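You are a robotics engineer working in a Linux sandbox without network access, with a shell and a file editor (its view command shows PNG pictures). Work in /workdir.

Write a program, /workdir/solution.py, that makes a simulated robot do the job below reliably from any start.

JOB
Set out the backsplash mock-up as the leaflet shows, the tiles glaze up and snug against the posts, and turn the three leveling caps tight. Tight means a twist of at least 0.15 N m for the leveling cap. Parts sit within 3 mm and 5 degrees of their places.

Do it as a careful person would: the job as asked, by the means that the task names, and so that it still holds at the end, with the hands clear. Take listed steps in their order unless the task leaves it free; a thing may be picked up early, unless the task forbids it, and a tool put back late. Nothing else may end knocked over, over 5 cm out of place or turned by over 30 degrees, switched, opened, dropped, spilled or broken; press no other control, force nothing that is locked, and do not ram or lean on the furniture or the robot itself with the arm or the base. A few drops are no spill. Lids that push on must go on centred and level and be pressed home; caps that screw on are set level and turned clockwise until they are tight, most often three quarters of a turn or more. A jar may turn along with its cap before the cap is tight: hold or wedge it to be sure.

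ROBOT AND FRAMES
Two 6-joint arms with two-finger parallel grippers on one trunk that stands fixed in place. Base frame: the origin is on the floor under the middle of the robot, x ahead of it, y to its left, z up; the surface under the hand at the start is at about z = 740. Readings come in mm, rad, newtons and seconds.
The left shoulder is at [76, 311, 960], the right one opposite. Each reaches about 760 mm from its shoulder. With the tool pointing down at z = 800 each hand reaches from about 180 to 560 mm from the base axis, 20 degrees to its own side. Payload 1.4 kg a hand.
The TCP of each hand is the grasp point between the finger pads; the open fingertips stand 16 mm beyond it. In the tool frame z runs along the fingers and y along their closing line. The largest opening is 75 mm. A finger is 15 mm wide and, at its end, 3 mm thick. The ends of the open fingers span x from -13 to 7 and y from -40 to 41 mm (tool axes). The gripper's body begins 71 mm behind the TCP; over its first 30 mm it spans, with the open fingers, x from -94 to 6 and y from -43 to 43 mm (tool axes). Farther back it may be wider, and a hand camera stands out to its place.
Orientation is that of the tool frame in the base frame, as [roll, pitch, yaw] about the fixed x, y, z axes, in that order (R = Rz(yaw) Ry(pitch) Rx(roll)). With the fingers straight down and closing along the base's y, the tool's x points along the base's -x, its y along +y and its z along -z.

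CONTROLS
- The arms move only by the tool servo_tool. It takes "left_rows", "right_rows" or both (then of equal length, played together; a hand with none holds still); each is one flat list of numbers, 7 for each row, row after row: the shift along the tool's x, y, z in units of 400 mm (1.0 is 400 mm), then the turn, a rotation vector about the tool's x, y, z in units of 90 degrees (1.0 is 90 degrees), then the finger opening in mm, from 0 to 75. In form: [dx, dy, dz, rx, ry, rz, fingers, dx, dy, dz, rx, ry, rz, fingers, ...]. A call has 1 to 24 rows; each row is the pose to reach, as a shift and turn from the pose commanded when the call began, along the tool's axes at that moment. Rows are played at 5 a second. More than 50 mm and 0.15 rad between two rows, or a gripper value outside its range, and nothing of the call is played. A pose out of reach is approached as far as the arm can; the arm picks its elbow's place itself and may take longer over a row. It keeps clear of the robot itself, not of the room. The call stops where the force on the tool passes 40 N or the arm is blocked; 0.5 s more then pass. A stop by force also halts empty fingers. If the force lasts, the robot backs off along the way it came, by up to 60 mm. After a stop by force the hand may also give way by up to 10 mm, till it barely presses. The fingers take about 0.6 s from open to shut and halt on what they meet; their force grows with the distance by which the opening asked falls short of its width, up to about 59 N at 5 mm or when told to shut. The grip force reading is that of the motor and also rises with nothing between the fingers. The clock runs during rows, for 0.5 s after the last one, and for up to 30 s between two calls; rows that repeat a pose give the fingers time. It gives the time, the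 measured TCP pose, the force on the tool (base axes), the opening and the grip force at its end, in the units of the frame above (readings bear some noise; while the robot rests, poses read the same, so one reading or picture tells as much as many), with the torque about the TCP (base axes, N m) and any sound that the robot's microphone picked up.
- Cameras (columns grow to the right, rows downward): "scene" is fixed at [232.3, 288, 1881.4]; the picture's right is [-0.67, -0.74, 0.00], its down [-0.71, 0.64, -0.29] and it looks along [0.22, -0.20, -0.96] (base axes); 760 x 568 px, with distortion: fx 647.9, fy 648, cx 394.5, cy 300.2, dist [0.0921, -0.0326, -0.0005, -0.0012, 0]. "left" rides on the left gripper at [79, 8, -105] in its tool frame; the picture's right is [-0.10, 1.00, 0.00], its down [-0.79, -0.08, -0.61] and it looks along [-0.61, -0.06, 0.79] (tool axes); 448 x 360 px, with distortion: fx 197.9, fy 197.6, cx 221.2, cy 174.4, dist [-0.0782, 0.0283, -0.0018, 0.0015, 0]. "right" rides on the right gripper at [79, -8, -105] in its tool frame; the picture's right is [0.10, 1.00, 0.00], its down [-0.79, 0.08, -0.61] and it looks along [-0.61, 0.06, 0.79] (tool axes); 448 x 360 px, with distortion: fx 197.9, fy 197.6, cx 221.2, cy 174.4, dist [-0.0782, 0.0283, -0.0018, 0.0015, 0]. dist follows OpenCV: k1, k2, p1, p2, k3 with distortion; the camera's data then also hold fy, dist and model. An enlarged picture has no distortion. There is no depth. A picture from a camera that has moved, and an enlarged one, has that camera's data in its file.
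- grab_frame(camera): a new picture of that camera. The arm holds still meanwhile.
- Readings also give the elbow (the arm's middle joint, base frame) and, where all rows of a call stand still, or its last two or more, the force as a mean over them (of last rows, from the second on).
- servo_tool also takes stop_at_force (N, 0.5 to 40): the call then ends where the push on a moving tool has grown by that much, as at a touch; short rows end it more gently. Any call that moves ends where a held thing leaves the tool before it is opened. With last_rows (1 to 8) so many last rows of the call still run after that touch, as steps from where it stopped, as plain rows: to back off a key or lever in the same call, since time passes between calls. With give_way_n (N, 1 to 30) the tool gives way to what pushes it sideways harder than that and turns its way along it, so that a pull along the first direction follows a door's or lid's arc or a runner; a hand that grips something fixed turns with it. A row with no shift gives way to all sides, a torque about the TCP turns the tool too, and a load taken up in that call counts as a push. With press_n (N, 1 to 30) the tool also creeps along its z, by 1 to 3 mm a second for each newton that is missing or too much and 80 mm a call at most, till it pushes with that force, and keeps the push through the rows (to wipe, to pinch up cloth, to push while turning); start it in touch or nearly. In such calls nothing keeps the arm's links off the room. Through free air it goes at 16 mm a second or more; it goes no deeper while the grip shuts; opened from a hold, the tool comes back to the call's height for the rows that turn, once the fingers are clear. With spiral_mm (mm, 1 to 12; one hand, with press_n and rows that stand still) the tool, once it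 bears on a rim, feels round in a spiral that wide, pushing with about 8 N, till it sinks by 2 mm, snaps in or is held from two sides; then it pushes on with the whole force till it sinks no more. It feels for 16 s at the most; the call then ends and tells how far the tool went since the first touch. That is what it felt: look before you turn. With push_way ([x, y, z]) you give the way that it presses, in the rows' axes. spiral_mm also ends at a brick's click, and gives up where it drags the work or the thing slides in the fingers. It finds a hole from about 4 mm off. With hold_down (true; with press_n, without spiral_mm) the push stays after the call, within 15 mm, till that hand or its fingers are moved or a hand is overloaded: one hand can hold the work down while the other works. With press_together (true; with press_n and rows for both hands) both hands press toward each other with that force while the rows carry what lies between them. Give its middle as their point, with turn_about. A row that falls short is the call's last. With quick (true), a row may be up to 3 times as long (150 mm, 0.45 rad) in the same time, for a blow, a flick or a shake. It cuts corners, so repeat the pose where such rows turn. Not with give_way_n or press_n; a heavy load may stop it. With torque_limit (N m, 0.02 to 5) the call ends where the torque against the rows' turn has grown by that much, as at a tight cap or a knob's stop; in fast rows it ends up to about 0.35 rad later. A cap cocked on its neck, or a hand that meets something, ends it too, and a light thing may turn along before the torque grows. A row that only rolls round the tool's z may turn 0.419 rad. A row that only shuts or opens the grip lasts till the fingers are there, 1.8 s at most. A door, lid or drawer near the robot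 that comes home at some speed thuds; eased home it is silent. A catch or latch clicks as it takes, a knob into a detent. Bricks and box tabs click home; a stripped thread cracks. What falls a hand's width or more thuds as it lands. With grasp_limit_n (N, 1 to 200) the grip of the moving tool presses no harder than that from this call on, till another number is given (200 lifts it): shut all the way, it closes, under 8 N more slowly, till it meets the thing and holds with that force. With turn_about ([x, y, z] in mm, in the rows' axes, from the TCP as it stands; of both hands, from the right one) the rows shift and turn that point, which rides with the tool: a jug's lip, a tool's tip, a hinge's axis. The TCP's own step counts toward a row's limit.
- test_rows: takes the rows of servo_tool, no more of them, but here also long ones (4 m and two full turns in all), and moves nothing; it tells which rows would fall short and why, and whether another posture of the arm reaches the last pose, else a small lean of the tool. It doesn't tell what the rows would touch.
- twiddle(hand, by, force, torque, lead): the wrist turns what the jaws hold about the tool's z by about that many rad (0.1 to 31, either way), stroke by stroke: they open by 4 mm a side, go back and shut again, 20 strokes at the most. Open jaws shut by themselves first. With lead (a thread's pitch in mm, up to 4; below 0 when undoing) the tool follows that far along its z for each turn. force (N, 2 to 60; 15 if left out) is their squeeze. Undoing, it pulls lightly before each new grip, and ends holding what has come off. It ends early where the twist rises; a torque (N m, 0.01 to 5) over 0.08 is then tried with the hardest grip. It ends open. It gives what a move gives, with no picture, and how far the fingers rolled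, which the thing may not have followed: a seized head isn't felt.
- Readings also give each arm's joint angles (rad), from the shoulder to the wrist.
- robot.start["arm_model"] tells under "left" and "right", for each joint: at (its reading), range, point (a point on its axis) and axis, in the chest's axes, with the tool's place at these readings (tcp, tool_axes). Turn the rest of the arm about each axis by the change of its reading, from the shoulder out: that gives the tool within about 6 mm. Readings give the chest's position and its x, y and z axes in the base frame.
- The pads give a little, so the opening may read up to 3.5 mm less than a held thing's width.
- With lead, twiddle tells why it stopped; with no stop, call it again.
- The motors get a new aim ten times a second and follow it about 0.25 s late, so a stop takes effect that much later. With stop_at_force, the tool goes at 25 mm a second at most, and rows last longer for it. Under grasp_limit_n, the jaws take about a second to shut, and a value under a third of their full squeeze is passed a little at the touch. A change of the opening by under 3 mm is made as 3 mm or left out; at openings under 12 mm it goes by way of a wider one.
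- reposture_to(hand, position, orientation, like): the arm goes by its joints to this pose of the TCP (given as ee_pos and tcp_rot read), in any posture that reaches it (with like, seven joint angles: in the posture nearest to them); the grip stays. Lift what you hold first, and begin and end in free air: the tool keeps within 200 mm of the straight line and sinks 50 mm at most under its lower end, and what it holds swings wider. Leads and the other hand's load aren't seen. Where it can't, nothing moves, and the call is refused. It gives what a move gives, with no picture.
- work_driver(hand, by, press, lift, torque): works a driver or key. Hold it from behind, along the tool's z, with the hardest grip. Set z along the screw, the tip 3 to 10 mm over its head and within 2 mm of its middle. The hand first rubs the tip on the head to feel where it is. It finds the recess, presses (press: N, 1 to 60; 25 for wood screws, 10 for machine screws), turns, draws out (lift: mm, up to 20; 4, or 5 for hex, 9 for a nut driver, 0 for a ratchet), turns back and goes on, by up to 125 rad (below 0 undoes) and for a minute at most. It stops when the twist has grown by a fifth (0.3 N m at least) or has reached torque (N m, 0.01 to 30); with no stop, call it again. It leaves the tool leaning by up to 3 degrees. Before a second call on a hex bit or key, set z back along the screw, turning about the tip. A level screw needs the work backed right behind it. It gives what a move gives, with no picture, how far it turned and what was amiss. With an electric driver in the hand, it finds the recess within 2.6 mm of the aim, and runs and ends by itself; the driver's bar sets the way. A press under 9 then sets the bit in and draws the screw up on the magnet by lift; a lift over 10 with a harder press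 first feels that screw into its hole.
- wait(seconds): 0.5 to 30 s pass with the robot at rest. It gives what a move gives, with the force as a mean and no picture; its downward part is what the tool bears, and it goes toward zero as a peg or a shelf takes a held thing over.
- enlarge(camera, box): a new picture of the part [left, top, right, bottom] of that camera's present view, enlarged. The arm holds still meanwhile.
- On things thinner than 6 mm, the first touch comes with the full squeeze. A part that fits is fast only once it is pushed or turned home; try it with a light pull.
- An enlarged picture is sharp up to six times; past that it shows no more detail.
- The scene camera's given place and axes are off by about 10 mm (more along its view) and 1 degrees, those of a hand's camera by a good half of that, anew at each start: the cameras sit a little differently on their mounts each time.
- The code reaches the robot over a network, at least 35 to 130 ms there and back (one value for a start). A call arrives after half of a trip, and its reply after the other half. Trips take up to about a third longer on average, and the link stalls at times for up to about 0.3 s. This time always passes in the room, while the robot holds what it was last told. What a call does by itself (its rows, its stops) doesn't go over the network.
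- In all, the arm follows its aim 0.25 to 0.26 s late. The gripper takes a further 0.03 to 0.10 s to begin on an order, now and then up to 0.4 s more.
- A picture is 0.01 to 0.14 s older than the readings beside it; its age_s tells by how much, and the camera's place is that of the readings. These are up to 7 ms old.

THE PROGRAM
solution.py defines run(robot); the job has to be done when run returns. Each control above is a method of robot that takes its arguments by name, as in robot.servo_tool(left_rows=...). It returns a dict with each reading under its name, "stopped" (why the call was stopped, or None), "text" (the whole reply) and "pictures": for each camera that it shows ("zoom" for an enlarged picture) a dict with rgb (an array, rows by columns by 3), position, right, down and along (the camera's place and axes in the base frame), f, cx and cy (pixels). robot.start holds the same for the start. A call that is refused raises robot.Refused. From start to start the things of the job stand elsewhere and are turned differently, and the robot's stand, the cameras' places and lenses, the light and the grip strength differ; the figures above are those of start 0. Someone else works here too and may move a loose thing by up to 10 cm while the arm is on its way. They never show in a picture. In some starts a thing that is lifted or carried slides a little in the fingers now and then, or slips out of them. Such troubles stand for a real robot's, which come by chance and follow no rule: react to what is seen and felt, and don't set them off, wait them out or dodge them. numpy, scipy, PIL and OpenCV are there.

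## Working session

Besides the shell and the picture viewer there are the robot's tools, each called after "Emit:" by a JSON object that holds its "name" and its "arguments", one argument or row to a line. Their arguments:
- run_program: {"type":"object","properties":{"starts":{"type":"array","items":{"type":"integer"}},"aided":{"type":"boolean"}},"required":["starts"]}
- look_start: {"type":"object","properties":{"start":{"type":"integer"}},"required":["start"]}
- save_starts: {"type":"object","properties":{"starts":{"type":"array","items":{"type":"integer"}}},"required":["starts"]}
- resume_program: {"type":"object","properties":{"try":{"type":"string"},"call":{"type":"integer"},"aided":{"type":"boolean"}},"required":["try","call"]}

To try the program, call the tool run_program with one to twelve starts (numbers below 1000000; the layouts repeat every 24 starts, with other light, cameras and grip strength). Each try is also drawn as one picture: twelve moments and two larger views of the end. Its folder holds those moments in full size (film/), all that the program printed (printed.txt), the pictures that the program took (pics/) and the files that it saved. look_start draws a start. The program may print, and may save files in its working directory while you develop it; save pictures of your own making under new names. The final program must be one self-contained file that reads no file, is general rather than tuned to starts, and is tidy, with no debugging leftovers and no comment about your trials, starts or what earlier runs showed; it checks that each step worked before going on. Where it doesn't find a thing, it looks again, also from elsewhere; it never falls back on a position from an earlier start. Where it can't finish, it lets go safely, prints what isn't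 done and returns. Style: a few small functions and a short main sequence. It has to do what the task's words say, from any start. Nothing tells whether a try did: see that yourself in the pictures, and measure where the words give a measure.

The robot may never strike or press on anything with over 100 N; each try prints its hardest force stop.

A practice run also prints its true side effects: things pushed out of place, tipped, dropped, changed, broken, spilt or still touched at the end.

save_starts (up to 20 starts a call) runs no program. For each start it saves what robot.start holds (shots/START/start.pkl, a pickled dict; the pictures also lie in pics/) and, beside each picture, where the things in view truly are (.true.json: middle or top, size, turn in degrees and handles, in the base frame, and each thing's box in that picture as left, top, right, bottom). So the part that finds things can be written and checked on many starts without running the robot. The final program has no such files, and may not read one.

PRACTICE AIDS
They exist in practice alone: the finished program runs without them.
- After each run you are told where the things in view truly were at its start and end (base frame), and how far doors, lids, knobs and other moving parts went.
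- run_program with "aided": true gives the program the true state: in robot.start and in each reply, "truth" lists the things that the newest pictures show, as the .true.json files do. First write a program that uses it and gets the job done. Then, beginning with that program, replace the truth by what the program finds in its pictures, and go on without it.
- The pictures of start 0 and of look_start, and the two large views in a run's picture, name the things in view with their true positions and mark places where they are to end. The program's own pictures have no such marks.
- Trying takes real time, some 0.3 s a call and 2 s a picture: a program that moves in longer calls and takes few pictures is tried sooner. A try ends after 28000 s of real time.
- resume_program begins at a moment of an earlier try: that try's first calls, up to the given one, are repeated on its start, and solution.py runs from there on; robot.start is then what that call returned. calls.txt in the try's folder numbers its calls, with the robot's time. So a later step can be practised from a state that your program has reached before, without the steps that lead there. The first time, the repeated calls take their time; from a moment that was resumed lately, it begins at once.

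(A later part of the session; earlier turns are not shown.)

```bash
cd /workdir; ls shots/1 shots/1/pics; python3 - <<'EOF'
import json,pickle
from PIL import Image
import numpy as np
for s in range(12):
    t=json.load(open(f'shots/{s}/pics/000_scene.true.json'))
    d=pickle.load(open(f'shots/{s}/start.pkl','rb'))
    print(s, d['pictures']['scene']['position'], d['pictures']['scene']['along'], d['pictures']['scene']['f'],d['left_ee_pos'],d['right_ee_pos'],d['chest position'])
    for x in t['things']: print('   ',x['name'],x['centre'],x['size'],x['yaw'],x['tilt'],x['foot_top_z'], {k:v for k,v in x.items() if k not in ('name','centre','size','yaw','tilt','foot_top_z','box')})
for k in range(3):
    ims=[pickle.load(open(f'shots/{s}/start.pkl','rb'))['pictures']['scene']['rgb'] for s in range(4*k,4*k+4)]
    Image.fromarray(np.vstack([np.hstack(ims[:2]),np.hstack(ims[2:])])).save(f'/tmp/m{k}.png')
EOF
```

```text
shots/1:
pics
start.pkl

shots/1/pics:
000_left.json
000_left.png
000_left.true.json
000_right.json
000_right.png
000_right.true.json
000_scene.json
000_scene.png
000_scene.true.json
0 [ 232.3  288.  1881.4] [ 0.2177 -0.1952 -0.9563] 647.9 [258.6, 471.5, 990.1] [266.7, -455.2, 981.7] [-0.1, 0.2, 960.0]
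    tile mock-up board [477.0, 31.0, 769.0] [370.0, 160.0, 58.0] -95.0 0 [740.0, 798.0] {}
    cream half tile [697.0, -362.0, 745.0] [48.0, 50.0, 10.0] -111.0 0 [740.0, 750.0] {}
    teal subway tile [284.0, 285.0, 745.0] [100.0, 50.0, 10.0] -13.0 0 [740.0, 750.0] {}
    teal subway tile [610.0, 473.0, 745.0] [100.0, 50.0, 10.0] -100.0 0 [740.0, 750.0] {}
    cream half tile [477.0, -342.0, 745.0] [48.0, 50.0, 10.0] -80.0 0 [740.0, 750.0] {}
    teal subway tile [642.0, 271.0, 745.0] [100.0, 50.0, 10.0] 9.0 0 [740.0, 750.0] {}
    cream subway tile [499.0, 312.0, 745.0] [100.0, 50.0, 10.0] -57.0 0 [740.0, 750.0] {}
    teal subway tile [496.0, 516.0, 745.0] [100.0, 50.0, 10.0] -154.0 0 [740.0, 750.0] {}
    joint spacer [687.0, -270.0, 752.0] [20.0, 20.0, 25.0] -119.0 0 [740.0, 765.0] {}
    joint spacer [308.0, -391.0, 752.0] [20.0, 20.0, 25.0] 157.0 0 [740.0, 765.0] {}
    edge trim [307.0, -77.0, 745.0] [348.0, 14.0, 11.0] -102.0 0 [740.0, 751.0] {}
    leveling cap [391.0, -272.0, 757.0] [36.0, 36.0, 35.0] 101.0 0 [740.0, 775.0] {}
    leveling cap [388.0, -363.0, 757.0] [36.0, 36.0, 35.0] 162.0 0 [740.0, 775.0] {}
    leveling cap [407.0, -437.0, 757.0] [36.0, 36.0, 35.0] -70.0 0 [740.0, 775.0] {}
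1 [   84.6 -1059.3  1687.8] [ 0.3187  0.7068 -0.6315] 733.8 [339.1, 204.7, 962.1] [310.7, -124.6, 962.3] [-0.1, -0.1, 960.0]
    tile mock-up board [466.0, -37.0, 769.0] [370.0, 160.0, 58.0] -90.0 0 [740.0, 798.0] {}
    cream half tile [480.0, -395.0, 745.0] [48.0, 50.0, 10.0] 163.0 0 [740.0, 750.0] {}
    teal subway tile [424.0, 251.0, 745.0] [100.0, 50.0, 10.0] -87.0 0 [740.0, 750.0] {}
    teal subway tile [662.0, 444.0, 745.0] [100.0, 50.0, 10.0] 8.0 0 [740.0, 750.0] {}
    cream half tile [572.0, -392.0, 745.0] [48.0, 50.0, 10.0] -43.0 0 [740.0, 750.0] {}
    teal subway tile [653.0, 205.0, 745.0] [100.0, 50.0, 10.0] 101.0 0 [740.0, 750.0] {}
    cream subway tile [551.0, 254.0, 745.0] [100.0, 50.0, 10.0] -107.0 0 [740.0, 750.0] {}
    teal subway tile [343.0, 394.0, 745.0] [100.0, 50.0, 10.0] -95.0 0 [740.0, 750.0] {}
    joint spacer [689.0, -437.0, 752.0] [20.0, 20.0, 25.0] 56.0 0 [740.0, 765.0] {}
    joint spacer [613.0, -72.0, 752.0] [20.0, 20.0, 25.0] -68.0 0 [740.0, 765.0] {}
    edge trim [322.0, 56.0, 745.0] [348.0, 14.0, 11.0] -78.0 0 [740.0, 751.0] {}
    leveling cap [267.0, -281.0, 757.0] [36.0, 36.0, 35.0] 11.0 0 [740.0, 775.0] {}
    leveling cap [395.0, -372.0, 757.0] [36.0, 36.0, 35.0] -43.0 0 [740.0, 775.0] {}
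    leveling cap [349.0, -484.0, 757.0] [36.0, 36.0, 35.0] -122.0 0 [740.0, 775.0] {}
2 [ 298.9 -815.  1482.3] [ 0.2464  0.6324 -0.7344] 643.1 [325.4, 83.7, 962.2] [320.0, -277.0, 1023.2] [0.0, -0.0, 960.0]
    tile mock-up board [468.0, -120.0, 769.0] [370.0, 160.0, 58.0] -90.0 0 [740.0, 798.0] {}
    cream half tile [557.0, -482.0, 745.0] [48.0, 50.0, 10.0] -92.0 0 [740.0, 750.0] {}
    teal subway tile [311.0, 109.0, 745.0] [100.0, 50.0, 10.0] 104.0 0 [740.0, 750.0] {}
    teal subway tile [474.0, 283.0, 745.0] [100.0, 50.0, 10.0] 130.0 0 [740.0, 750.0] {}
    cream half tile [457.0, -454.0, 745.0] [48.0, 50.0, 10.0] -92.0 0 [740.0, 750.0] {}
    teal subway tile [604.0, 217.0, 745.0] [100.0, 50.0, 10.0] 57.0 0 [740.0, 750.0] {}
    cream subway tile [460.0, 145.0, 745.0] [100.0, 50.0, 10.0] -119.0 0 [740.0, 750.0] {}
    teal subway tile [280.0, 292.0, 745.0] [100.0, 50.0, 10.0] 140.0 0 [740.0, 750.0] {}
    joint spacer [266.0, -288.0, 752.0] [20.0, 20.0, 25.0] 54.0 0 [740.0, 765.0] {}
    joint spacer [732.0, -482.0, 752.0] [20.0, 20.0, 25.0] -59.0 0 [740.0, 765.0] {}
    edge trim [636.0, -259.0, 745.0] [348.0, 14.0, 11.0] -96.0 0 [740.0, 751.0] {}
    leveling cap [250.0, -224.0, 757.0] [36.0, 36.0, 35.0] 5.0 0 [740.0, 775.0] {}
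    leveling cap [283.0, -368.0, 757.0] [36.0, 36.0, 35.0] 31.0 0 [740.0, 775.0] {}
    leveling cap [359.0, -487.0, 757.0] [36.0, 36.0, 35.0] -165.0 0 [740.0, 775.0] {}
3 [ -85.6 -747.9 1458. ] [ 0.5456  0.5328 -0.6468] 641.5 [297.6, 398.8, 962.1] [338.7, -312.3, 963.1] [-0.1, -0.1, 959.9]
    tile mock-up board [425.0, -186.0, 769.0] [370.0, 160.0, 58.0] 16.0 0 [740.0, 798.0] {}
    cream half tile [732.0, -585.0, 745.0] [48.0, 50.0, 10.0] 57.0 0 [740.0, 750.0] {}
    teal subway tile [346.0, 7.0, 745.0] [100.0, 50.0, 10.0] -175.0 0 [740.0, 750.0] {}
    teal subway tile [618.0, 244.0, 745.0] [100.0, 50.0, 10.0] 87.0 0 [740.0, 750.0] {}
    cream half tile [542.0, -626.0, 745.0] [48.0, 50.0, 10.0] -133.0 0 [740.0, 750.0] {}
    teal subway tile [693.0, 39.0, 745.0] [100.0, 50.0, 10.0] 28.0 0 [740.0, 750.0] {}
    cream subway tile [520.0, 47.0, 745.0] [100.0, 50.0, 10.0] -85.0 0 [740.0, 750.0] {}
    teal subway tile [500.0, 254.0, 745.0] [100.0, 50.0, 10.0] -144.0 0 [740.0, 750.0] {}
    joint spacer [382.0, -364.0, 752.0] [20.0, 20.0, 25.0] -115.0 0 [740.0, 765.0] {}
    joint spacer [506.0, -367.0, 752.0] [20.0, 20.0, 25.0] 67.0 0 [740.0, 765.0] {}
    edge trim [713.0, -209.0, 745.0] [348.0, 14.0, 11.0] 86.0 0 [740.0, 751.0] {}
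    leveling cap [263.0, -405.0, 757.0] [36.0, 36.0, 35.0] 106.0 0 [740.0, 775.0] {}
    leveling cap [327.0, -387.0, 757.0] [36.0, 36.0, 35.0] 153.0 0 [740.0, 775.0] {}
    leveling cap [388.0, -415.0, 757.0] [36.0, 36.0, 35.0] -15.0 0 [740.0, 775.0] {}
4 [ 305.8 -717.3 1660.2] [ 0.1678  0.555  -0.8148] 459.2 [271.3, 40.8, 962.8] [229.0, -497.9, 999.2] [0.1, 0.0, 960.2]
    tile mock-up board [489.0, -131.0, 769.0] [370.0, 160.0, 58.0] -94.0 0 [740.0, 798.0] {}
    cream half tile [625.0, -418.0, 745.0] [48.0, 50.0, 10.0] 7.0 0 [740.0, 750.0] {}
    teal subway tile [318.0, 44.0, 745.0] [100.0, 50.0, 10.0] -92.0 0 [740.0, 750.0] {}
    teal subway tile [532.0, 404.0, 745.0] [100.0, 50.0, 10.0] -107.0 0 [740.0, 750.0] {}
    cream half tile [513.0, -560.0, 745.0] [48.0, 50.0, 10.0] -31.0 0 [740.0, 750.0] {}
    teal subway tile [647.0, 248.0, 745.0] [100.0, 50.0, 10.0] 6.0 0 [740.0, 750.0] {}
    cream subway tile [440.0, 139.0, 745.0] [100.0, 50.0, 10.0] 83.0 0 [740.0, 750.0] {}
    teal subway tile [308.0, 255.0, 745.0] [100.0, 50.0, 10.0] -90.0 0 [740.0, 750.0] {}
    joint spacer [665.0, -502.0, 752.0] [20.0, 20.0, 25.0] -22.0 0 [740.0, 765.0] {}
    joint spacer [439.0, -376.0, 749.0] [20.0, 20.0, 25.0] -169.0 106 [736.0, 762.0] {}
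    edge trim [688.0, -291.0, 745.0] [348.0, 14.0, 11.0] -86.0 0 [740.0, 751.0] {}
    leveling cap [263.0, -218.0, 757.0] [36.0, 36.0, 35.0] 99.0 0 [740.0, 775.0] {}
    leveling cap [440.0, -468.0, 757.0] [36.0, 36.0, 35.0] 47.0 0 [740.0, 775.0] {}
    leveling cap [388.0, -564.0, 757.0] [36.0, 36.0, 35.0] -13.0 0 [740.0, 775.0] {}
5 [ 381.5 -768.8 1585.5] [ 0.0717  0.6029 -0.7946] 519.7 [319.5, 103.9, 962.5] [349.4, -183.4, 962.1] [-0.0, 0.2, 960.0]
    tile mock-up board [474.0, -83.0, 769.0] [370.0, 160.0, 58.0] -88.0 0 [740.0, 798.0] {}
    cream half tile [629.0, -455.0, 745.0] [48.0, 50.0, 10.0] -82.0 0 [740.0, 750.0] {}
    teal subway tile [263.0, 140.0, 745.0] [100.0, 50.0, 10.0] -10.0 0 [740.0, 750.0] {}
    teal subway tile [379.0, 369.0, 745.0] [100.0, 50.0, 10.0] -96.0 0 [740.0, 750.0] {}
    cream half tile [426.0, -478.0, 745.0] [48.0, 50.0, 10.0] 171.0 0 [740.0, 750.0] {}
    teal subway tile [617.0, 221.0, 745.0] [100.0, 50.0, 10.0] 89.0 0 [740.0, 750.0] {}
    cream subway tile [516.0, 201.0, 745.0] [100.0, 50.0, 10.0] -143.0 0 [740.0, 750.0] {}
    teal subway tile [347.0, 231.0, 745.0] [100.0, 50.0, 10.0] 157.0 0 [740.0, 750.0] {}
    joint spacer [400.0, -556.0, 752.0] [20.0, 20.0, 25.0] 64.0 0 [740.0, 765.0] {}
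    joint spacer [516.0, -436.0, 752.0] [20.0, 20.0, 25.0] -85.0 0 [740.0, 765.0] {}
    edge trim [611.0, -67.0, 745.0] [348.0, 14.0, 11.0] -82.0 0 [740.0, 751.0] {}
    leveling cap [410.0, -310.0, 757.0] [36.0, 36.0, 35.0] -162.0 0 [740.0, 775.0] {}
    leveling cap [283.0, -268.0, 757.0] [36.0, 36.0, 35.0] -22.0 0 [740.0, 775.0] {}
    leveling cap [423.0, -400.0, 757.0] [36.0, 36.0, 35.0] -11.0 0 [740.0, 775.0] {}
6 [  49.1 -797.  1820.7] [ 0.2843  0.6038 -0.7447] 782.5 [346.8, 303.2, 960.9] [298.7, -398.0, 957.6] [-0.0, -0.2, 960.0]
    tile mock-up board [460.0, 73.0, 769.0] [370.0, 160.0, 58.0] -89.0 0 [740.0, 798.0] {}
    cream half tile [531.0, -298.0, 745.0] [48.0, 50.0, 10.0] 142.0 0 [740.0, 750.0] {}
    teal subway tile [280.0, 293.0, 745.0] [100.0, 50.0, 10.0] 122.0 0 [740.0, 750.0] {}
    teal subway tile [343.0, 448.0, 745.0] [100.0, 50.0, 10.0] 136.0 0 [740.0, 750.0] {}
    cream half tile [442.0, -373.0, 745.0] [48.0, 50.0, 10.0] -71.0 0 [740.0, 750.0] {}
    teal subway tile [621.0, 325.0, 745.0] [100.0, 50.0, 10.0] 141.0 0 [740.0, 750.0] {}
    cream subway tile [476.0, 377.0, 745.0] [100.0, 50.0, 10.0] -84.0 0 [740.0, 750.0] {}
    teal subway tile [468.0, 556.0, 745.0] [100.0, 50.0, 10.0] -91.0 0 [740.0, 750.0] {}
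    joint spacer [650.0, -244.0, 752.0] [20.0, 20.0, 25.0] -73.0 0 [740.0, 765.0] {}
    joint spacer [337.0, -131.0, 752.0] [20.0, 20.0, 25.0] 137.0 0 [740.0, 765.0] {}
    edge trim [653.0, 54.0, 745.0] [348.0, 14.0, 11.0] -88.0 0 [740.0, 751.0] {}
    leveling cap [313.0, -31.0, 757.0] [36.0, 36.0, 35.0] -121.0 0 [740.0, 775.0] {}
    leveling cap [272.0, -132.0, 757.0] [36.0, 36.0, 35.0] 114.0 0 [740.0, 775.0] {}
    leveling cap [297.0, -275.0, 757.0] [36.0, 36.0, 35.0] -62.0 0 [740.0, 775.0] {}
7 [  301.9 -1048.6  1726.1] [ 0.1567  0.7145 -0.6819] 717.4 [305.4, 133.2, 1011.4] [249.3, -475.1, 1009.4] [-0.0, 0.0, 960.0]
    tile mock-up board [486.0, -82.0, 769.0] [370.0, 160.0, 58.0] -86.0 0 [740.0, 798.0] {}
    cream half tile [764.0, -390.0, 745.0] [48.0, 50.0, 10.0] -14.0 0 [740.0, 750.0] {}
    teal subway tile [311.0, 116.0, 745.0] [100.0, 50.0, 10.0] 14.0 0 [740.0, 750.0] {}
    teal subway tile [578.0, 372.0, 745.0] [100.0, 50.0, 10.0] -85.0 0 [740.0, 750.0] {}
    cream half tile [543.0, -455.0, 745.0] [48.0, 50.0, 10.0] 1.0 0 [740.0, 750.0] {}
    teal subway tile [647.0, 229.0, 745.0] [100.0, 50.0, 10.0] -93.0 0 [740.0, 750.0] {}
    cream subway tile [443.0, 192.0, 745.0] [100.0, 50.0, 10.0] -88.0 0 [740.0, 750.0] {}
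    teal subway tile [457.0, 329.0, 745.0] [100.0, 50.0, 10.0] -55.0 0 [740.0, 750.0] {}
    joint spacer [715.0, -258.0, 752.0] [20.0, 20.0, 25.0] 172.0 0 [740.0, 765.0] {}
    joint spacer [685.0, -315.0, 752.0] [20.0, 20.0, 25.0] -103.0 0 [740.0, 765.0] {}
    edge trim [642.0, -72.0, 745.0] [348.0, 14.0, 11.0] -103.0 0 [740.0, 751.0] {}
    leveling cap [386.0, -340.0, 757.0] [36.0, 36.0, 35.0] 169.0 0 [740.0, 775.0] {}
    leveling cap [466.0, -319.0, 757.0] [36.0, 36.0, 35.0] -146.0 0 [740.0, 775.0] {}
    leveling cap [403.0, -499.0, 757.0] [36.0, 36.0, 35.0] 69.0 0 [740.0, 775.0] {}
8 [  61.1 -328.5 1724. ] [ 0.3883  0.3902 -0.8349] 631.9 [318.5, 233.4, 961.6] [295.3, -409.9, 958.9] [0.1, 0.0, 960.2]
    tile mock-up board [468.0, 80.0, 769.0] [370.0, 160.0, 58.0] -90.0 0 [740.0, 798.0] {}
    cream half tile [698.0, -276.0, 745.0] [48.0, 50.0, 10.0] -120.0 0 [740.0, 750.0] {}
    teal subway tile [311.0, 274.0, 745.0] [100.0, 50.0, 10.0] 49.0 0 [740.0, 750.0] {}
    teal subway tile [445.0, 581.0, 745.0] [100.0, 50.0, 10.0] 45.0 0 [740.0, 750.0] {}
    cream half tile [473.0, -310.0, 745.0] [48.0, 50.0, 10.0] -112.0 0 [740.0, 750.0] {}
    teal subway tile [637.0, 293.0, 745.0] [100.0, 50.0, 10.0] -129.0 0 [740.0, 750.0] {}
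    cream subway tile [505.0, 336.0, 745.0] [100.0, 50.0, 10.0] -72.0 0 [740.0, 750.0] {}
    teal subway tile [268.0, 491.0, 745.0] [100.0, 50.0, 10.0] 68.0 0 [740.0, 750.0] {}
    joint spacer [356.0, -60.0, 752.0] [20.0, 20.0, 25.0] 48.0 0 [740.0, 765.0] {}
    joint spacer [409.0, -204.0, 752.0] [20.0, 20.0, 25.0] -90.0 0 [740.0, 765.0] {}
    edge trim [599.0, 5.0, 745.0] [348.0, 14.0, 11.0] -81.0 0 [740.0, 751.0] {}
    leveling cap [272.0, -139.0, 757.0] [36.0, 36.0, 35.0] -54.0 0 [740.0, 775.0] {}
    leveling cap [362.0, -217.0, 757.0] [36.0, 36.0, 35.0] -79.0 0 [740.0, 775.0] {}
    leveling cap [401.0, -307.0, 757.0] [36.0, 36.0, 35.0] -63.0 0 [740.0, 775.0] {}
9 [   8.9 1079.2 1652.2] [ 0.3565 -0.7248 -0.5896] 782.5 [368.4, 215.4, 961.6] [272.4, -445.2, 961.1] [-0.0, 0.0, 959.9]
    tile mock-up board [538.0, 36.0, 769.0] [370.0, 160.0, 58.0] -91.0 0 [740.0, 798.0] {}
    cream half tile [645.0, -331.0, 745.0] [48.0, 50.0, 10.0] 34.0 0 [740.0, 750.0] {}
    teal subway tile [365.0, 175.0, 745.0] [100.0, 50.0, 10.0] -126.0 0 [740.0, 750.0] {}
    teal subway tile [605.0, 514.0, 745.0] [100.0, 50.0, 10.0] -76.0 0 [740.0, 750.0] {}
    cream half tile [512.0, -328.0, 745.0] [48.0, 50.0, 10.0] -71.0 0 [740.0, 750.0] {}
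    teal subway tile [730.0, 336.0, 745.0] [100.0, 50.0, 10.0] -28.0 0 [740.0, 750.0] {}
    cream subway tile [457.0, 299.0, 745.0] [100.0, 50.0, 10.0] -79.0 0 [740.0, 750.0] {}
    teal subway tile [293.0, 352.0, 745.0] [100.0, 50.0, 10.0] -33.0 0 [740.0, 750.0] {}
    joint spacer [425.0, -70.0, 752.0] [20.0, 20.0, 25.0] 92.0 0 [740.0, 765.0] {}
    joint spacer [472.0, -417.0, 752.0] [20.0, 20.0, 25.0] 127.0 0 [740.0, 765.0] {}
    edge trim [693.0, -2.0, 745.0] [348.0, 14.0, 11.0] -88.0 0 [740.0, 751.0] {}
    leveling cap [352.0, -126.0, 757.0] [36.0, 36.0, 35.0] -142.0 0 [740.0, 775.0] {}
    leveling cap [432.0, -211.0, 757.0] [36.0, 36.0, 35.0] 88.0 0 [740.0, 775.0] {}
    leveling cap [397.0, -378.0, 757.0] [36.0, 36.0, 35.0] 32.0 0 [740.0, 775.0] {}
10 [ 453.7  694.7 1719.2] [ 0.0277 -0.518  -0.8549] 481.5 [308.5, 244.7, 962.5] [272.0, -39.6, 961.8] [0.2, 0.0, 960.1]
    tile mock-up board [490.0, 67.0, 769.0] [370.0, 160.0, 58.0] -86.0 0 [740.0, 798.0] {}
    cream half tile [558.0, -303.0, 745.0] [48.0, 50.0, 10.0] -12.0 0 [740.0, 750.0] {}
    teal subway tile [263.0, 313.0, 745.0] [100.0, 50.0, 10.0] 67.0 0 [740.0, 750.0] {}
    teal subway tile [531.0, 530.0, 745.0] [100.0, 50.0, 10.0] 90.0 0 [740.0, 750.0] {}
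    cream half tile [459.0, -288.0, 745.0] [48.0, 50.0, 10.0] -105.0 0 [740.0, 750.0] {}
    teal subway tile [640.0, 420.0, 745.0] [100.0, 50.0, 10.0] 48.0 0 [740.0, 750.0] {}
    cream subway tile [467.0, 392.0, 745.0] [100.0, 50.0, 10.0] -73.0 0 [740.0, 750.0] {}
    teal subway tile [242.0, 531.0, 745.0] [100.0, 50.0, 10.0] -76.0 0 [740.0, 750.0] {}
    joint spacer [262.0, -175.0, 752.0] [20.0, 20.0, 25.0] 74.0 0 [740.0, 765.0] {}
    joint spacer [721.0, -322.0, 752.0] [20.0, 20.0, 25.0] 0.0 0 [740.0, 765.0] {}
    edge trim [632.0, 18.0, 745.0] [348.0, 14.0, 11.0] -84.0 0 [740.0, 751.0] {}
    leveling cap [335.0, -44.0, 757.0] [36.0, 36.0, 35.0] -132.0 0 [740.0, 775.0] {}
    leveling cap [385.0, -198.0, 757.0] [36.0, 36.0, 35.0] 158.0 0 [740.0, 775.0] {}
    leveling cap [347.0, -313.0, 757.0] [36.0, 36.0, 35.0] -55.0 0 [740.0, 775.0] {}
11 [ 215.4  422.8 1728.7] [ 0.2771 -0.3604 -0.8907] 525.0 [310.9, 117.6, 962.4] [249.1, -475.0, 1007.5] [-0.1, 0.1, 960.2]
    tile mock-up board [488.0, -70.0, 769.0] [370.0, 160.0, 58.0] -97.0 0 [740.0, 798.0] {}
    cream half tile [712.0, -556.0, 745.0] [48.0, 50.0, 10.0] 117.0 0 [740.0, 750.0] {}
    teal subway tile [383.0, 234.0, 745.0] [100.0, 50.0, 10.0] -90.0 0 [740.0, 750.0] {}
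    teal subway tile [486.0, 347.0, 745.0] [100.0, 50.0, 10.0] -85.0 0 [740.0, 750.0] {}
    cream half tile [538.0, -552.0, 745.0] [48.0, 50.0, 10.0] -81.0 0 [740.0, 750.0] {}
    teal subway tile [679.0, 276.0, 745.0] [100.0, 50.0, 10.0] 132.0 0 [740.0, 750.0] {}
    cream subway tile [538.0, 204.0, 745.0] [100.0, 50.0, 10.0] -85.0 0 [740.0, 750.0] {}
    teal subway tile [320.0, 377.0, 745.0] [100.0, 50.0, 10.0] 62.0 0 [740.0, 750.0] {}
    joint spacer [601.0, -435.0, 752.0] [20.0, 20.0, 25.0] 124.0 0 [740.0, 765.0] {}
    joint spacer [666.0, -287.0, 752.0] [20.0, 20.0, 25.0] 105.0 0 [740.0, 765.0] {}
    edge trim [653.0, -77.0, 745.0] [348.0, 14.0, 11.0] -89.0 0 [740.0, 751.0] {}
    leveling cap [417.0, -304.0, 757.0] [36.0, 36.0, 35.0] -60.0 0 [740.0, 775.0] {}
    leveling cap [492.0, -363.0, 757.0] [36.0, 36.0, 35.0] 177.0 0 [740.0, 775.0] {}
    leveling cap [448.0, -436.0, 757.0] [36.0, 36.0, 35.0] -160.0 0 [740.0, 775.0] {}
```

View /tmp/m0.png

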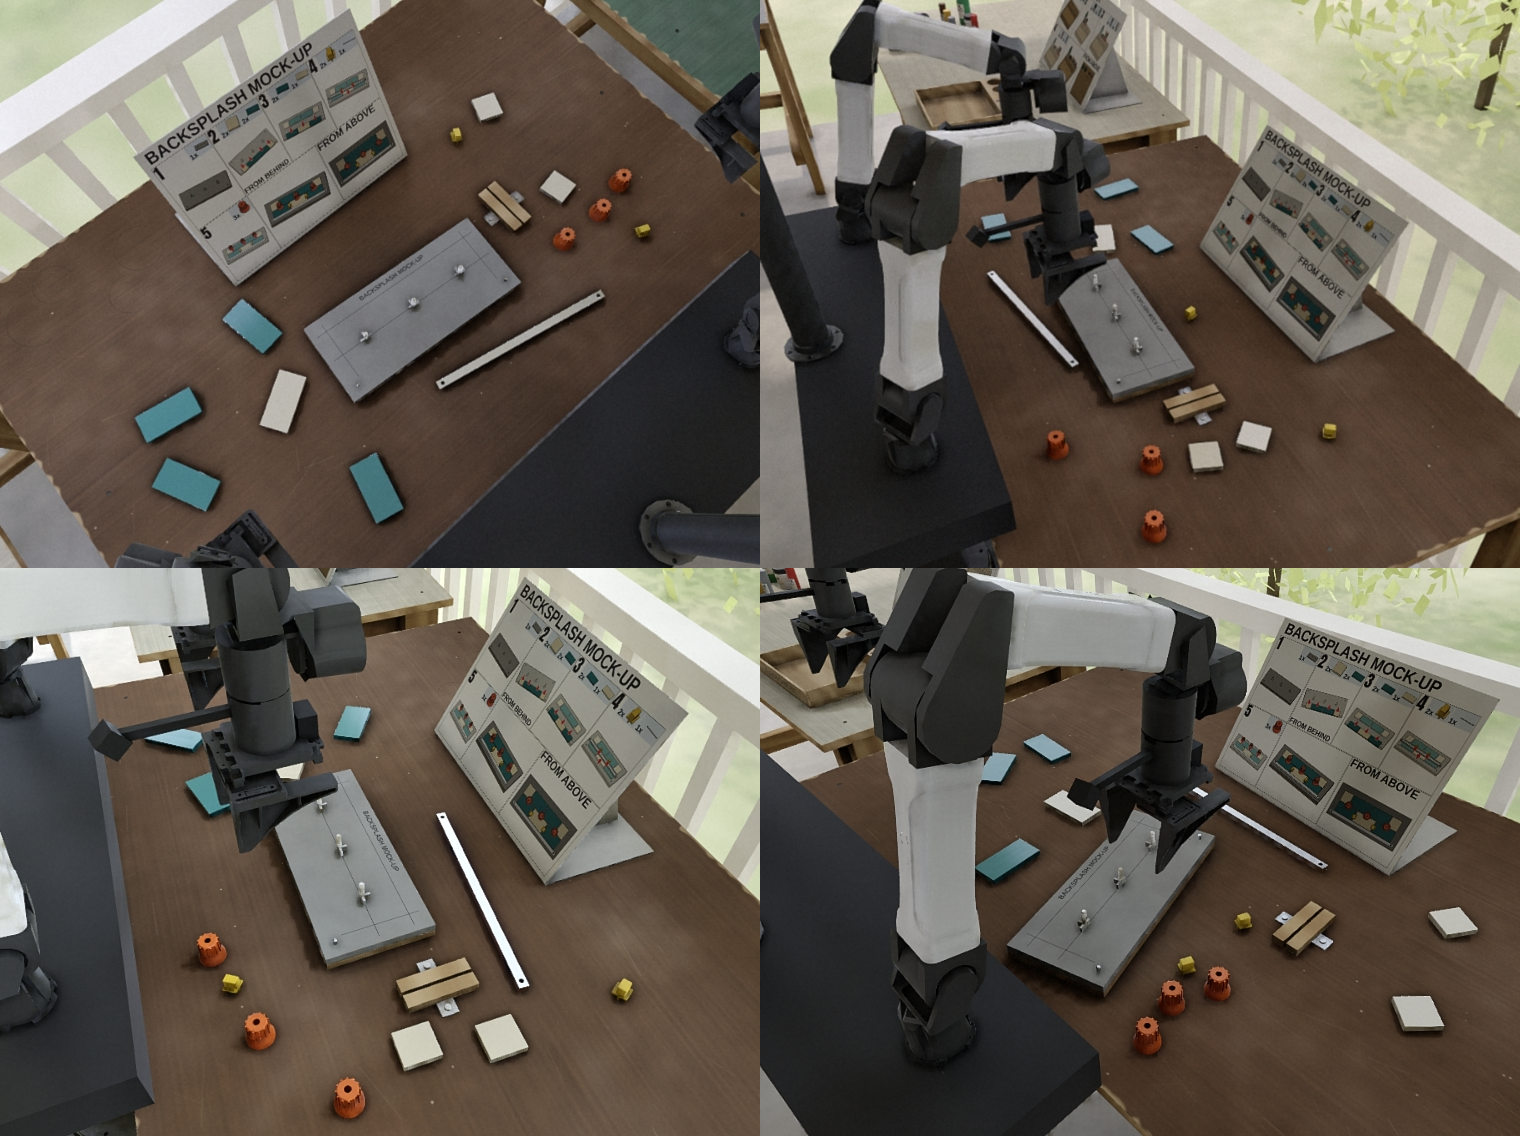

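View /tmp/m1.png

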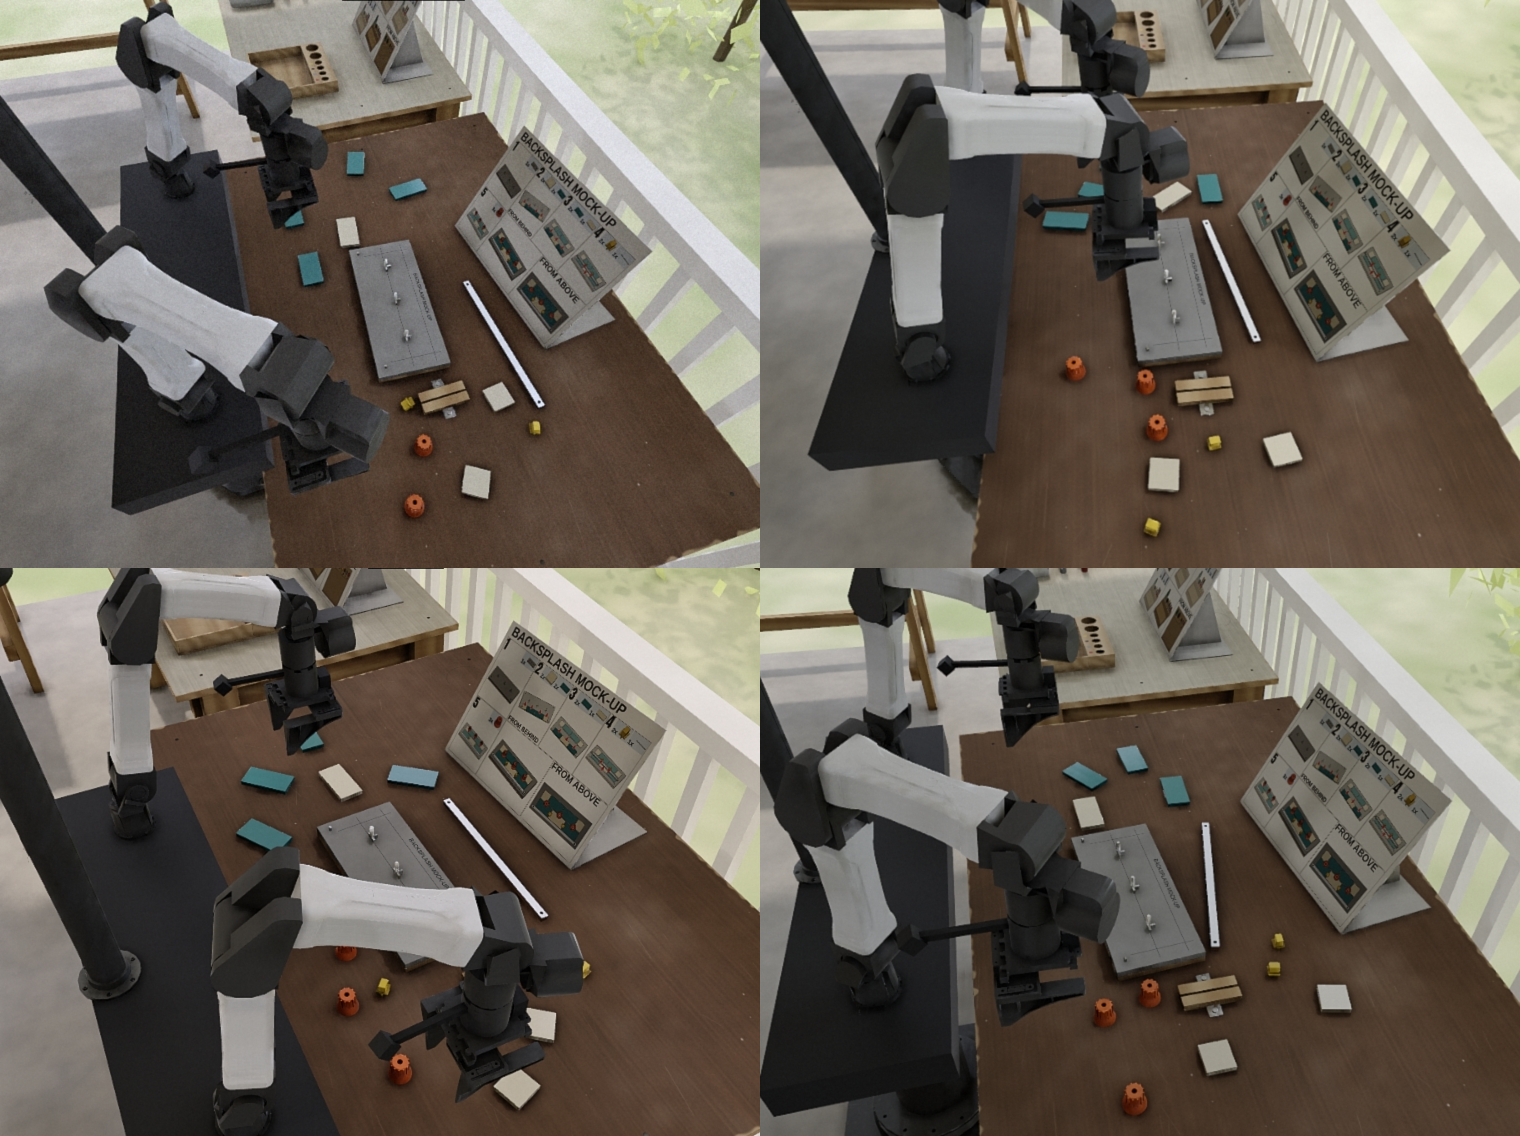

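View /tmp/m2.png

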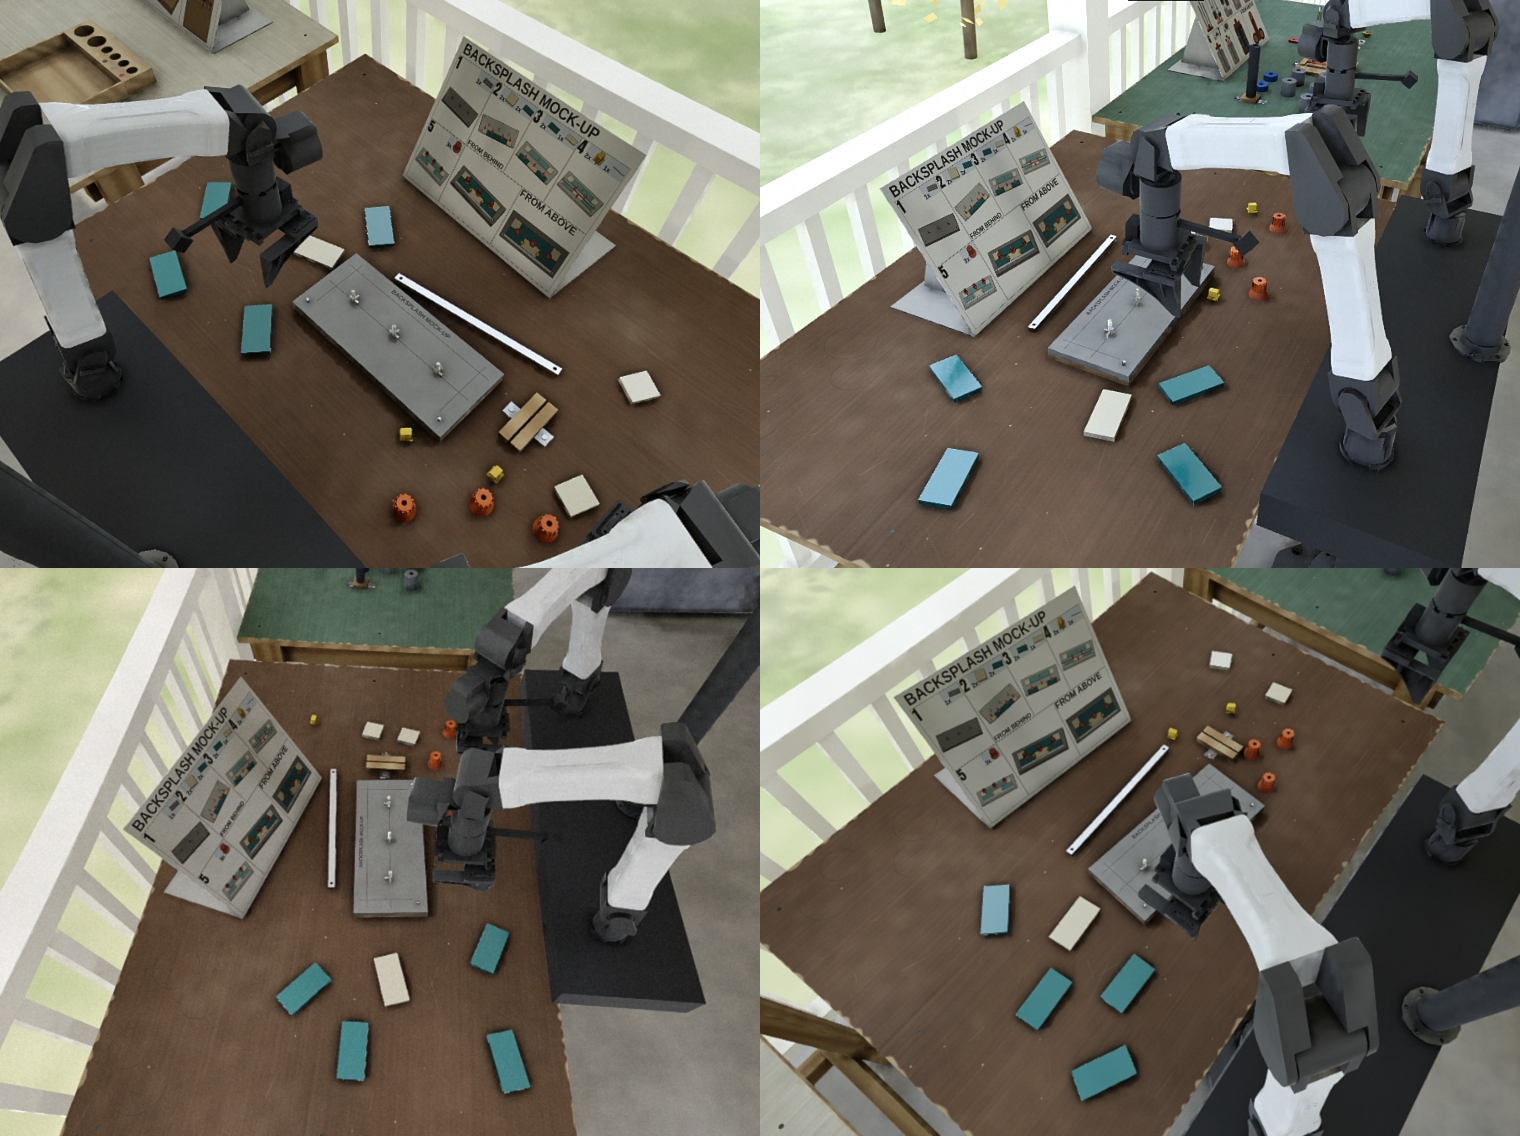

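```bash
cd /workdir; python3 - <<'EOF'
import json,pickle
import numpy as np
np.set_printoptions(precision=3,suppress=True,linewidth=160)
for s in range(12):
    out=[]
    for k in (s,s+24):
        t=json.load(open(f'shots/{k}/pics/000_scene.true.json'))
        d=pickle.load(open(f'shots/{k}/start.pkl','rb'))
        p=d['pictures']
        print(k, p['scene']['position'], p['scene']['f'],p['left']['f'],p['right']['f'],p['left']['dist'],t['things'][0]['centre'],t['things'][0]['yaw'],t['things'][1]['centre'],[x['tilt'] for x in t['things'] if 'spacer' in x['name']],len(t['things']))
d=pickle.load(open(f'shots/0/start.pkl','rb'))
print(d.keys()); print({k:(v if k!='rgb' else v.shape) for k,v in d['pictures']['left'].items()})
for s in range(12):
    t=json.load(open(f'shots/{s}/pics/000_scene.true.json'))
    print(s,[(x['name'][:7],int(min(np.hypot(x['centre'][0]-60,x['centre'][1]-300),np.hypot(x['centre'][0]-60,x['centre'][1]+300)))) for x in t['things']])
EOF
```

```text
0 [ 232.3  288.  1881.4] 647.9 197.9 197.9 [-0.078  0.028 -0.002  0.002  0.   ] [477.0, 31.0, 769.0] -95.0 [697.0, -362.0, 745.0] [0, 0] 14
24 [-140.4 -551.7 2007.4] 667.4 197.9 197.9 [-0.078  0.028 -0.002  0.002  0.   ] [477.0, 31.0, 769.0] -95.0 [697.0, -362.0, 745.0] [0, 0] 14
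1 [   84.6 -1059.3  1687.8] 733.8 197.9 197.9 [-0.078  0.028 -0.002  0.002  0.   ] [466.0, -37.0, 769.0] -90.0 [480.0, -395.0, 745.0] [0, 0] 14
25 [  51.3 -785.8 1399.8] 651.7 197.9 197.9 [-0.078  0.028 -0.002  0.002  0.   ] [466.0, -37.0, 769.0] -90.0 [480.0, -395.0, 745.0] [0, 0] 14
2 [ 298.9 -815.  1482.3] 643.1 197.9 197.9 [-0.078  0.028 -0.002  0.002  0.   ] [468.0, -120.0, 769.0] -90.0 [557.0, -482.0, 745.0] [0, 0] 14
26 [ 287.7 -978.5 1128.3] 705.1 197.9 197.9 [-0.078  0.028 -0.002  0.002  0.   ] [468.0, -120.0, 769.0] -90.0 [557.0, -482.0, 745.0] [0, 0] 14
3 [ -85.6 -747.9 1458. ] 641.5 197.9 197.9 [-0.078  0.028 -0.002  0.002  0.   ] [425.0, -186.0, 769.0] 16.0 [732.0, -585.0, 745.0] [0, 0] 14
27 [ 312.   495.5 1677.3] 645.0 197.9 197.9 [-0.078  0.028 -0.002  0.002  0.   ] [425.0, -186.0, 769.0] 16.0 [732.0, -585.0, 745.0] [0, 0] 14
4 [ 305.8 -717.3 1660.2] 459.2 197.9 197.9 [-0.078  0.028 -0.002  0.002  0.   ] [489.0, -131.0, 769.0] -94.0 [625.0, -418.0, 745.0] [0, 106] 14
28 [ 387.  -774.8 1620.4] 469.0 197.9 197.9 [-0.078  0.028 -0.002  0.002  0.   ] [489.0, -131.0, 769.0] -94.0 [625.0, -418.0, 745.0] [0, 106] 14
5 [ 381.5 -768.8 1585.5] 519.7 197.9 197.9 [-0.078  0.028 -0.002  0.002  0.   ] [474.0, -83.0, 769.0] -88.0 [629.0, -455.0, 745.0] [0, 0] 14
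29 [  178.5 -1091.5  1711.3] 780.6 197.9 197.9 [-0.078  0.028 -0.002  0.002  0.   ] [474.0, -83.0, 769.0] -88.0 [629.0, -455.0, 745.0] [0, 0] 14
6 [  49.1 -797.  1820.7] 782.5 197.9 197.9 [-0.078  0.028 -0.002  0.002  0.   ] [460.0, 73.0, 769.0] -89.0 [531.0, -298.0, 745.0] [0, 0] 14
30 [-217.8 -948.1 2131.3] 782.5 197.9 197.9 [-0.078  0.028 -0.002  0.002  0.   ] [460.0, 73.0, 769.0] -89.0 [531.0, -298.0, 745.0] [0, 0] 14
7 [  301.9 -1048.6  1726.1] 717.4 197.9 197.9 [-0.078  0.028 -0.002  0.002  0.   ] [486.0, -82.0, 769.0] -86.0 [764.0, -390.0, 745.0] [0, 0] 14
31 [  284.9 -1032.6  1741.1] 711.6 197.9 197.9 [-0.078  0.028 -0.002  0.002  0.   ] [486.0, -82.0, 769.0] -86.0 [764.0, -390.0, 745.0] [0, 0] 14
8 [  61.1 -328.5 1724. ] 631.9 197.9 197.9 [-0.078  0.028 -0.002  0.002  0.   ] [468.0, 80.0, 769.0] -90.0 [698.0, -276.0, 745.0] [0, 0] 14
32 [-229.5 -762.7 1578.9] 782.5 197.9 197.9 [-0.078  0.028 -0.002  0.002  0.   ] [468.0, 80.0, 769.0] -90.0 [698.0, -276.0, 745.0] [0, 0] 14
9 [   8.9 1079.2 1652.2] 782.5 197.9 197.9 [-0.078  0.028 -0.002  0.002  0.   ] [538.0, 36.0, 769.0] -91.0 [645.0, -331.0, 745.0] [0, 0] 14
33 [ 151.9 -734.2 1944.7] 680.1 197.9 197.9 [-0.078  0.028 -0.002  0.002  0.   ] [538.0, 36.0, 769.0] -91.0 [645.0, -331.0, 745.0] [0, 0] 14
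10 [ 453.7  694.7 1719.2] 481.5 197.9 197.9 [-0.078  0.028 -0.002  0.002  0.   ] [490.0, 67.0, 769.0] -86.0 [558.0, -303.0, 745.0] [0, 0] 14
34 [ 187.6 1128.2 1746.3] 691.9 197.9 197.9 [-0.078  0.028 -0.002  0.002  0.   ] [490.0, 68.0, 769.0] -86.0 [558.0, -303.0, 745.0] [0, 0] 14
11 [ 215.4  422.8 1728.7] 525.0 197.9 197.9 [-0.078  0.028 -0.002  0.002  0.   ] [488.0, -70.0, 769.0] -97.0 [712.0, -556.0, 745.0] [0, 0] 14
35 [ 366.2  610.6 1627.3] 522.5 197.9 197.9 [-0.078  0.028 -0.002  0.002  0.   ] [488.0, -70.0, 769.0] -97.0 [712.0, -556.0, 745.0] [0, 0] 14
dict_keys(['stopped', 'text', 'time', 'left_ee_pos', 'left_tcp_rot', 'left_contact_force', 'left_ft_torque', 'left_width', 'left_grip_force', 'left_joint angles', 'left_elbow', 'right_ee_pos', 'right_tcp_rot', 'right_contact_force', 'right_ft_torque', 'right_width', 'right_grip_force', 'right_joint angles', 'right_elbow', 'chest position', 'chest axes', 'pictures', 'arm_model'])
{'position': array([ 180. ,  476.5, 1094.8]), 'right': array([0.095, 0.995, 0.015]), 'down': array([ 0.788, -0.084,  0.61 ]), 'along': array([ 0.608, -0.046, -0.793]), 'f': 197.9, 'cx': 221.2, 'cy': 174.4, 'fy': 197.6, 'dist': array([-0.078,  0.028, -0.002,  0.002,  0.   ]), 'model': 'radial', 'age_s': 0.041, 'rgb': (360, 448, 3)}
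0 [('tile mo', 496), ('cream h', 640), ('teal su', 224), ('teal su', 576), ('cream h', 419), ('teal su', 582), ('cream s', 439), ('teal su', 486), ('joint s', 627), ('joint s', 264), ('edge tr', 332), ('levelin', 332), ('levelin', 333), ('levelin', 373)]
1 [('tile mo', 483), ('cream h', 430), ('teal su', 367), ('teal su', 618), ('cream h', 520), ('teal su', 600), ('cream s', 493), ('teal su', 298), ('joint s', 643), ('joint s', 598), ('edge tr', 358), ('levelin', 207), ('levelin', 342), ('levelin', 342)]
2 [('tile mo', 445), ('cream h', 529), ('teal su', 315), ('teal su', 414), ('cream h', 425), ('teal su', 550), ('cream s', 428), ('teal su', 220), ('joint s', 206), ('joint s', 696), ('edge tr', 577), ('levelin', 204), ('levelin', 233), ('levelin', 352)]
3 [('tile mo', 382), ('cream h', 729), ('teal su', 409), ('teal su', 560), ('cream h', 581), ('teal su', 684), ('cream s', 524), ('teal su', 442), ('joint s', 328), ('joint s', 451), ('edge tr', 659), ('levelin', 228), ('levelin', 280), ('levelin', 347)]
4 [('tile mo', 461), ('cream h', 577), ('teal su', 363), ('teal su', 483), ('cream h', 522), ('teal su', 589), ('cream s', 412), ('teal su', 252), ('joint s', 637), ('joint s', 386), ('edge tr', 628), ('levelin', 218), ('levelin', 415), ('levelin', 421)]
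5 [('tile mo', 467), ('cream h', 589), ('teal su', 258), ('teal su', 326), ('cream h', 406), ('teal su', 562), ('cream s', 466), ('teal su', 295), ('joint s', 425), ('joint s', 475), ('edge tr', 598), ('levelin', 350), ('levelin', 225), ('levelin', 376)]
6 [('tile mo', 459), ('cream h', 471), ('teal su', 220), ('teal su', 319), ('cream h', 388), ('teal su', 561), ('cream s', 423), ('teal su', 481), ('joint s', 592), ('joint s', 324), ('edge tr', 642), ('levelin', 369), ('levelin', 270), ('levelin', 238)]
7 [('tile mo', 478), ('cream h', 709), ('teal su', 311), ('teal su', 522), ('cream h', 507), ('teal su', 591), ('cream s', 397), ('teal su', 398), ('joint s', 656), ('joint s', 625), ('edge tr', 625), ('levelin', 328), ('levelin', 406), ('levelin', 396)]
8 [('tile mo', 463), ('cream h', 638), ('teal su', 252), ('teal su', 476), ('cream h', 413), ('teal su', 577), ('cream s', 446), ('teal su', 282), ('joint s', 381), ('joint s', 361), ('edge tr', 614), ('levelin', 266), ('levelin', 313), ('levelin', 341)]
9 [('tile mo', 546), ('cream h', 585), ('teal su', 329), ('teal su', 585), ('cream h', 452), ('teal su', 670), ('cream s', 397), ('teal su', 238), ('joint s', 431), ('joint s', 428), ('edge tr', 699), ('levelin', 339), ('levelin', 382), ('levelin', 345)]
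10 [('tile mo', 489), ('cream h', 498), ('teal su', 203), ('teal su', 524), ('cream h', 399), ('teal su', 592), ('cream s', 417), ('teal su', 294), ('joint s', 237), ('joint s', 661), ('edge tr', 637), ('levelin', 375), ('levelin', 340), ('levelin', 287)]
11 [('tile mo', 485), ('cream h', 700), ('teal su', 329), ('teal su', 428), ('cream h', 540), ('teal su', 619), ('cream s', 487), ('teal su', 271), ('joint s', 557), ('joint s', 606), ('edge tr', 633), ('levelin', 357), ('levelin', 436), ('levelin', 411)]
```

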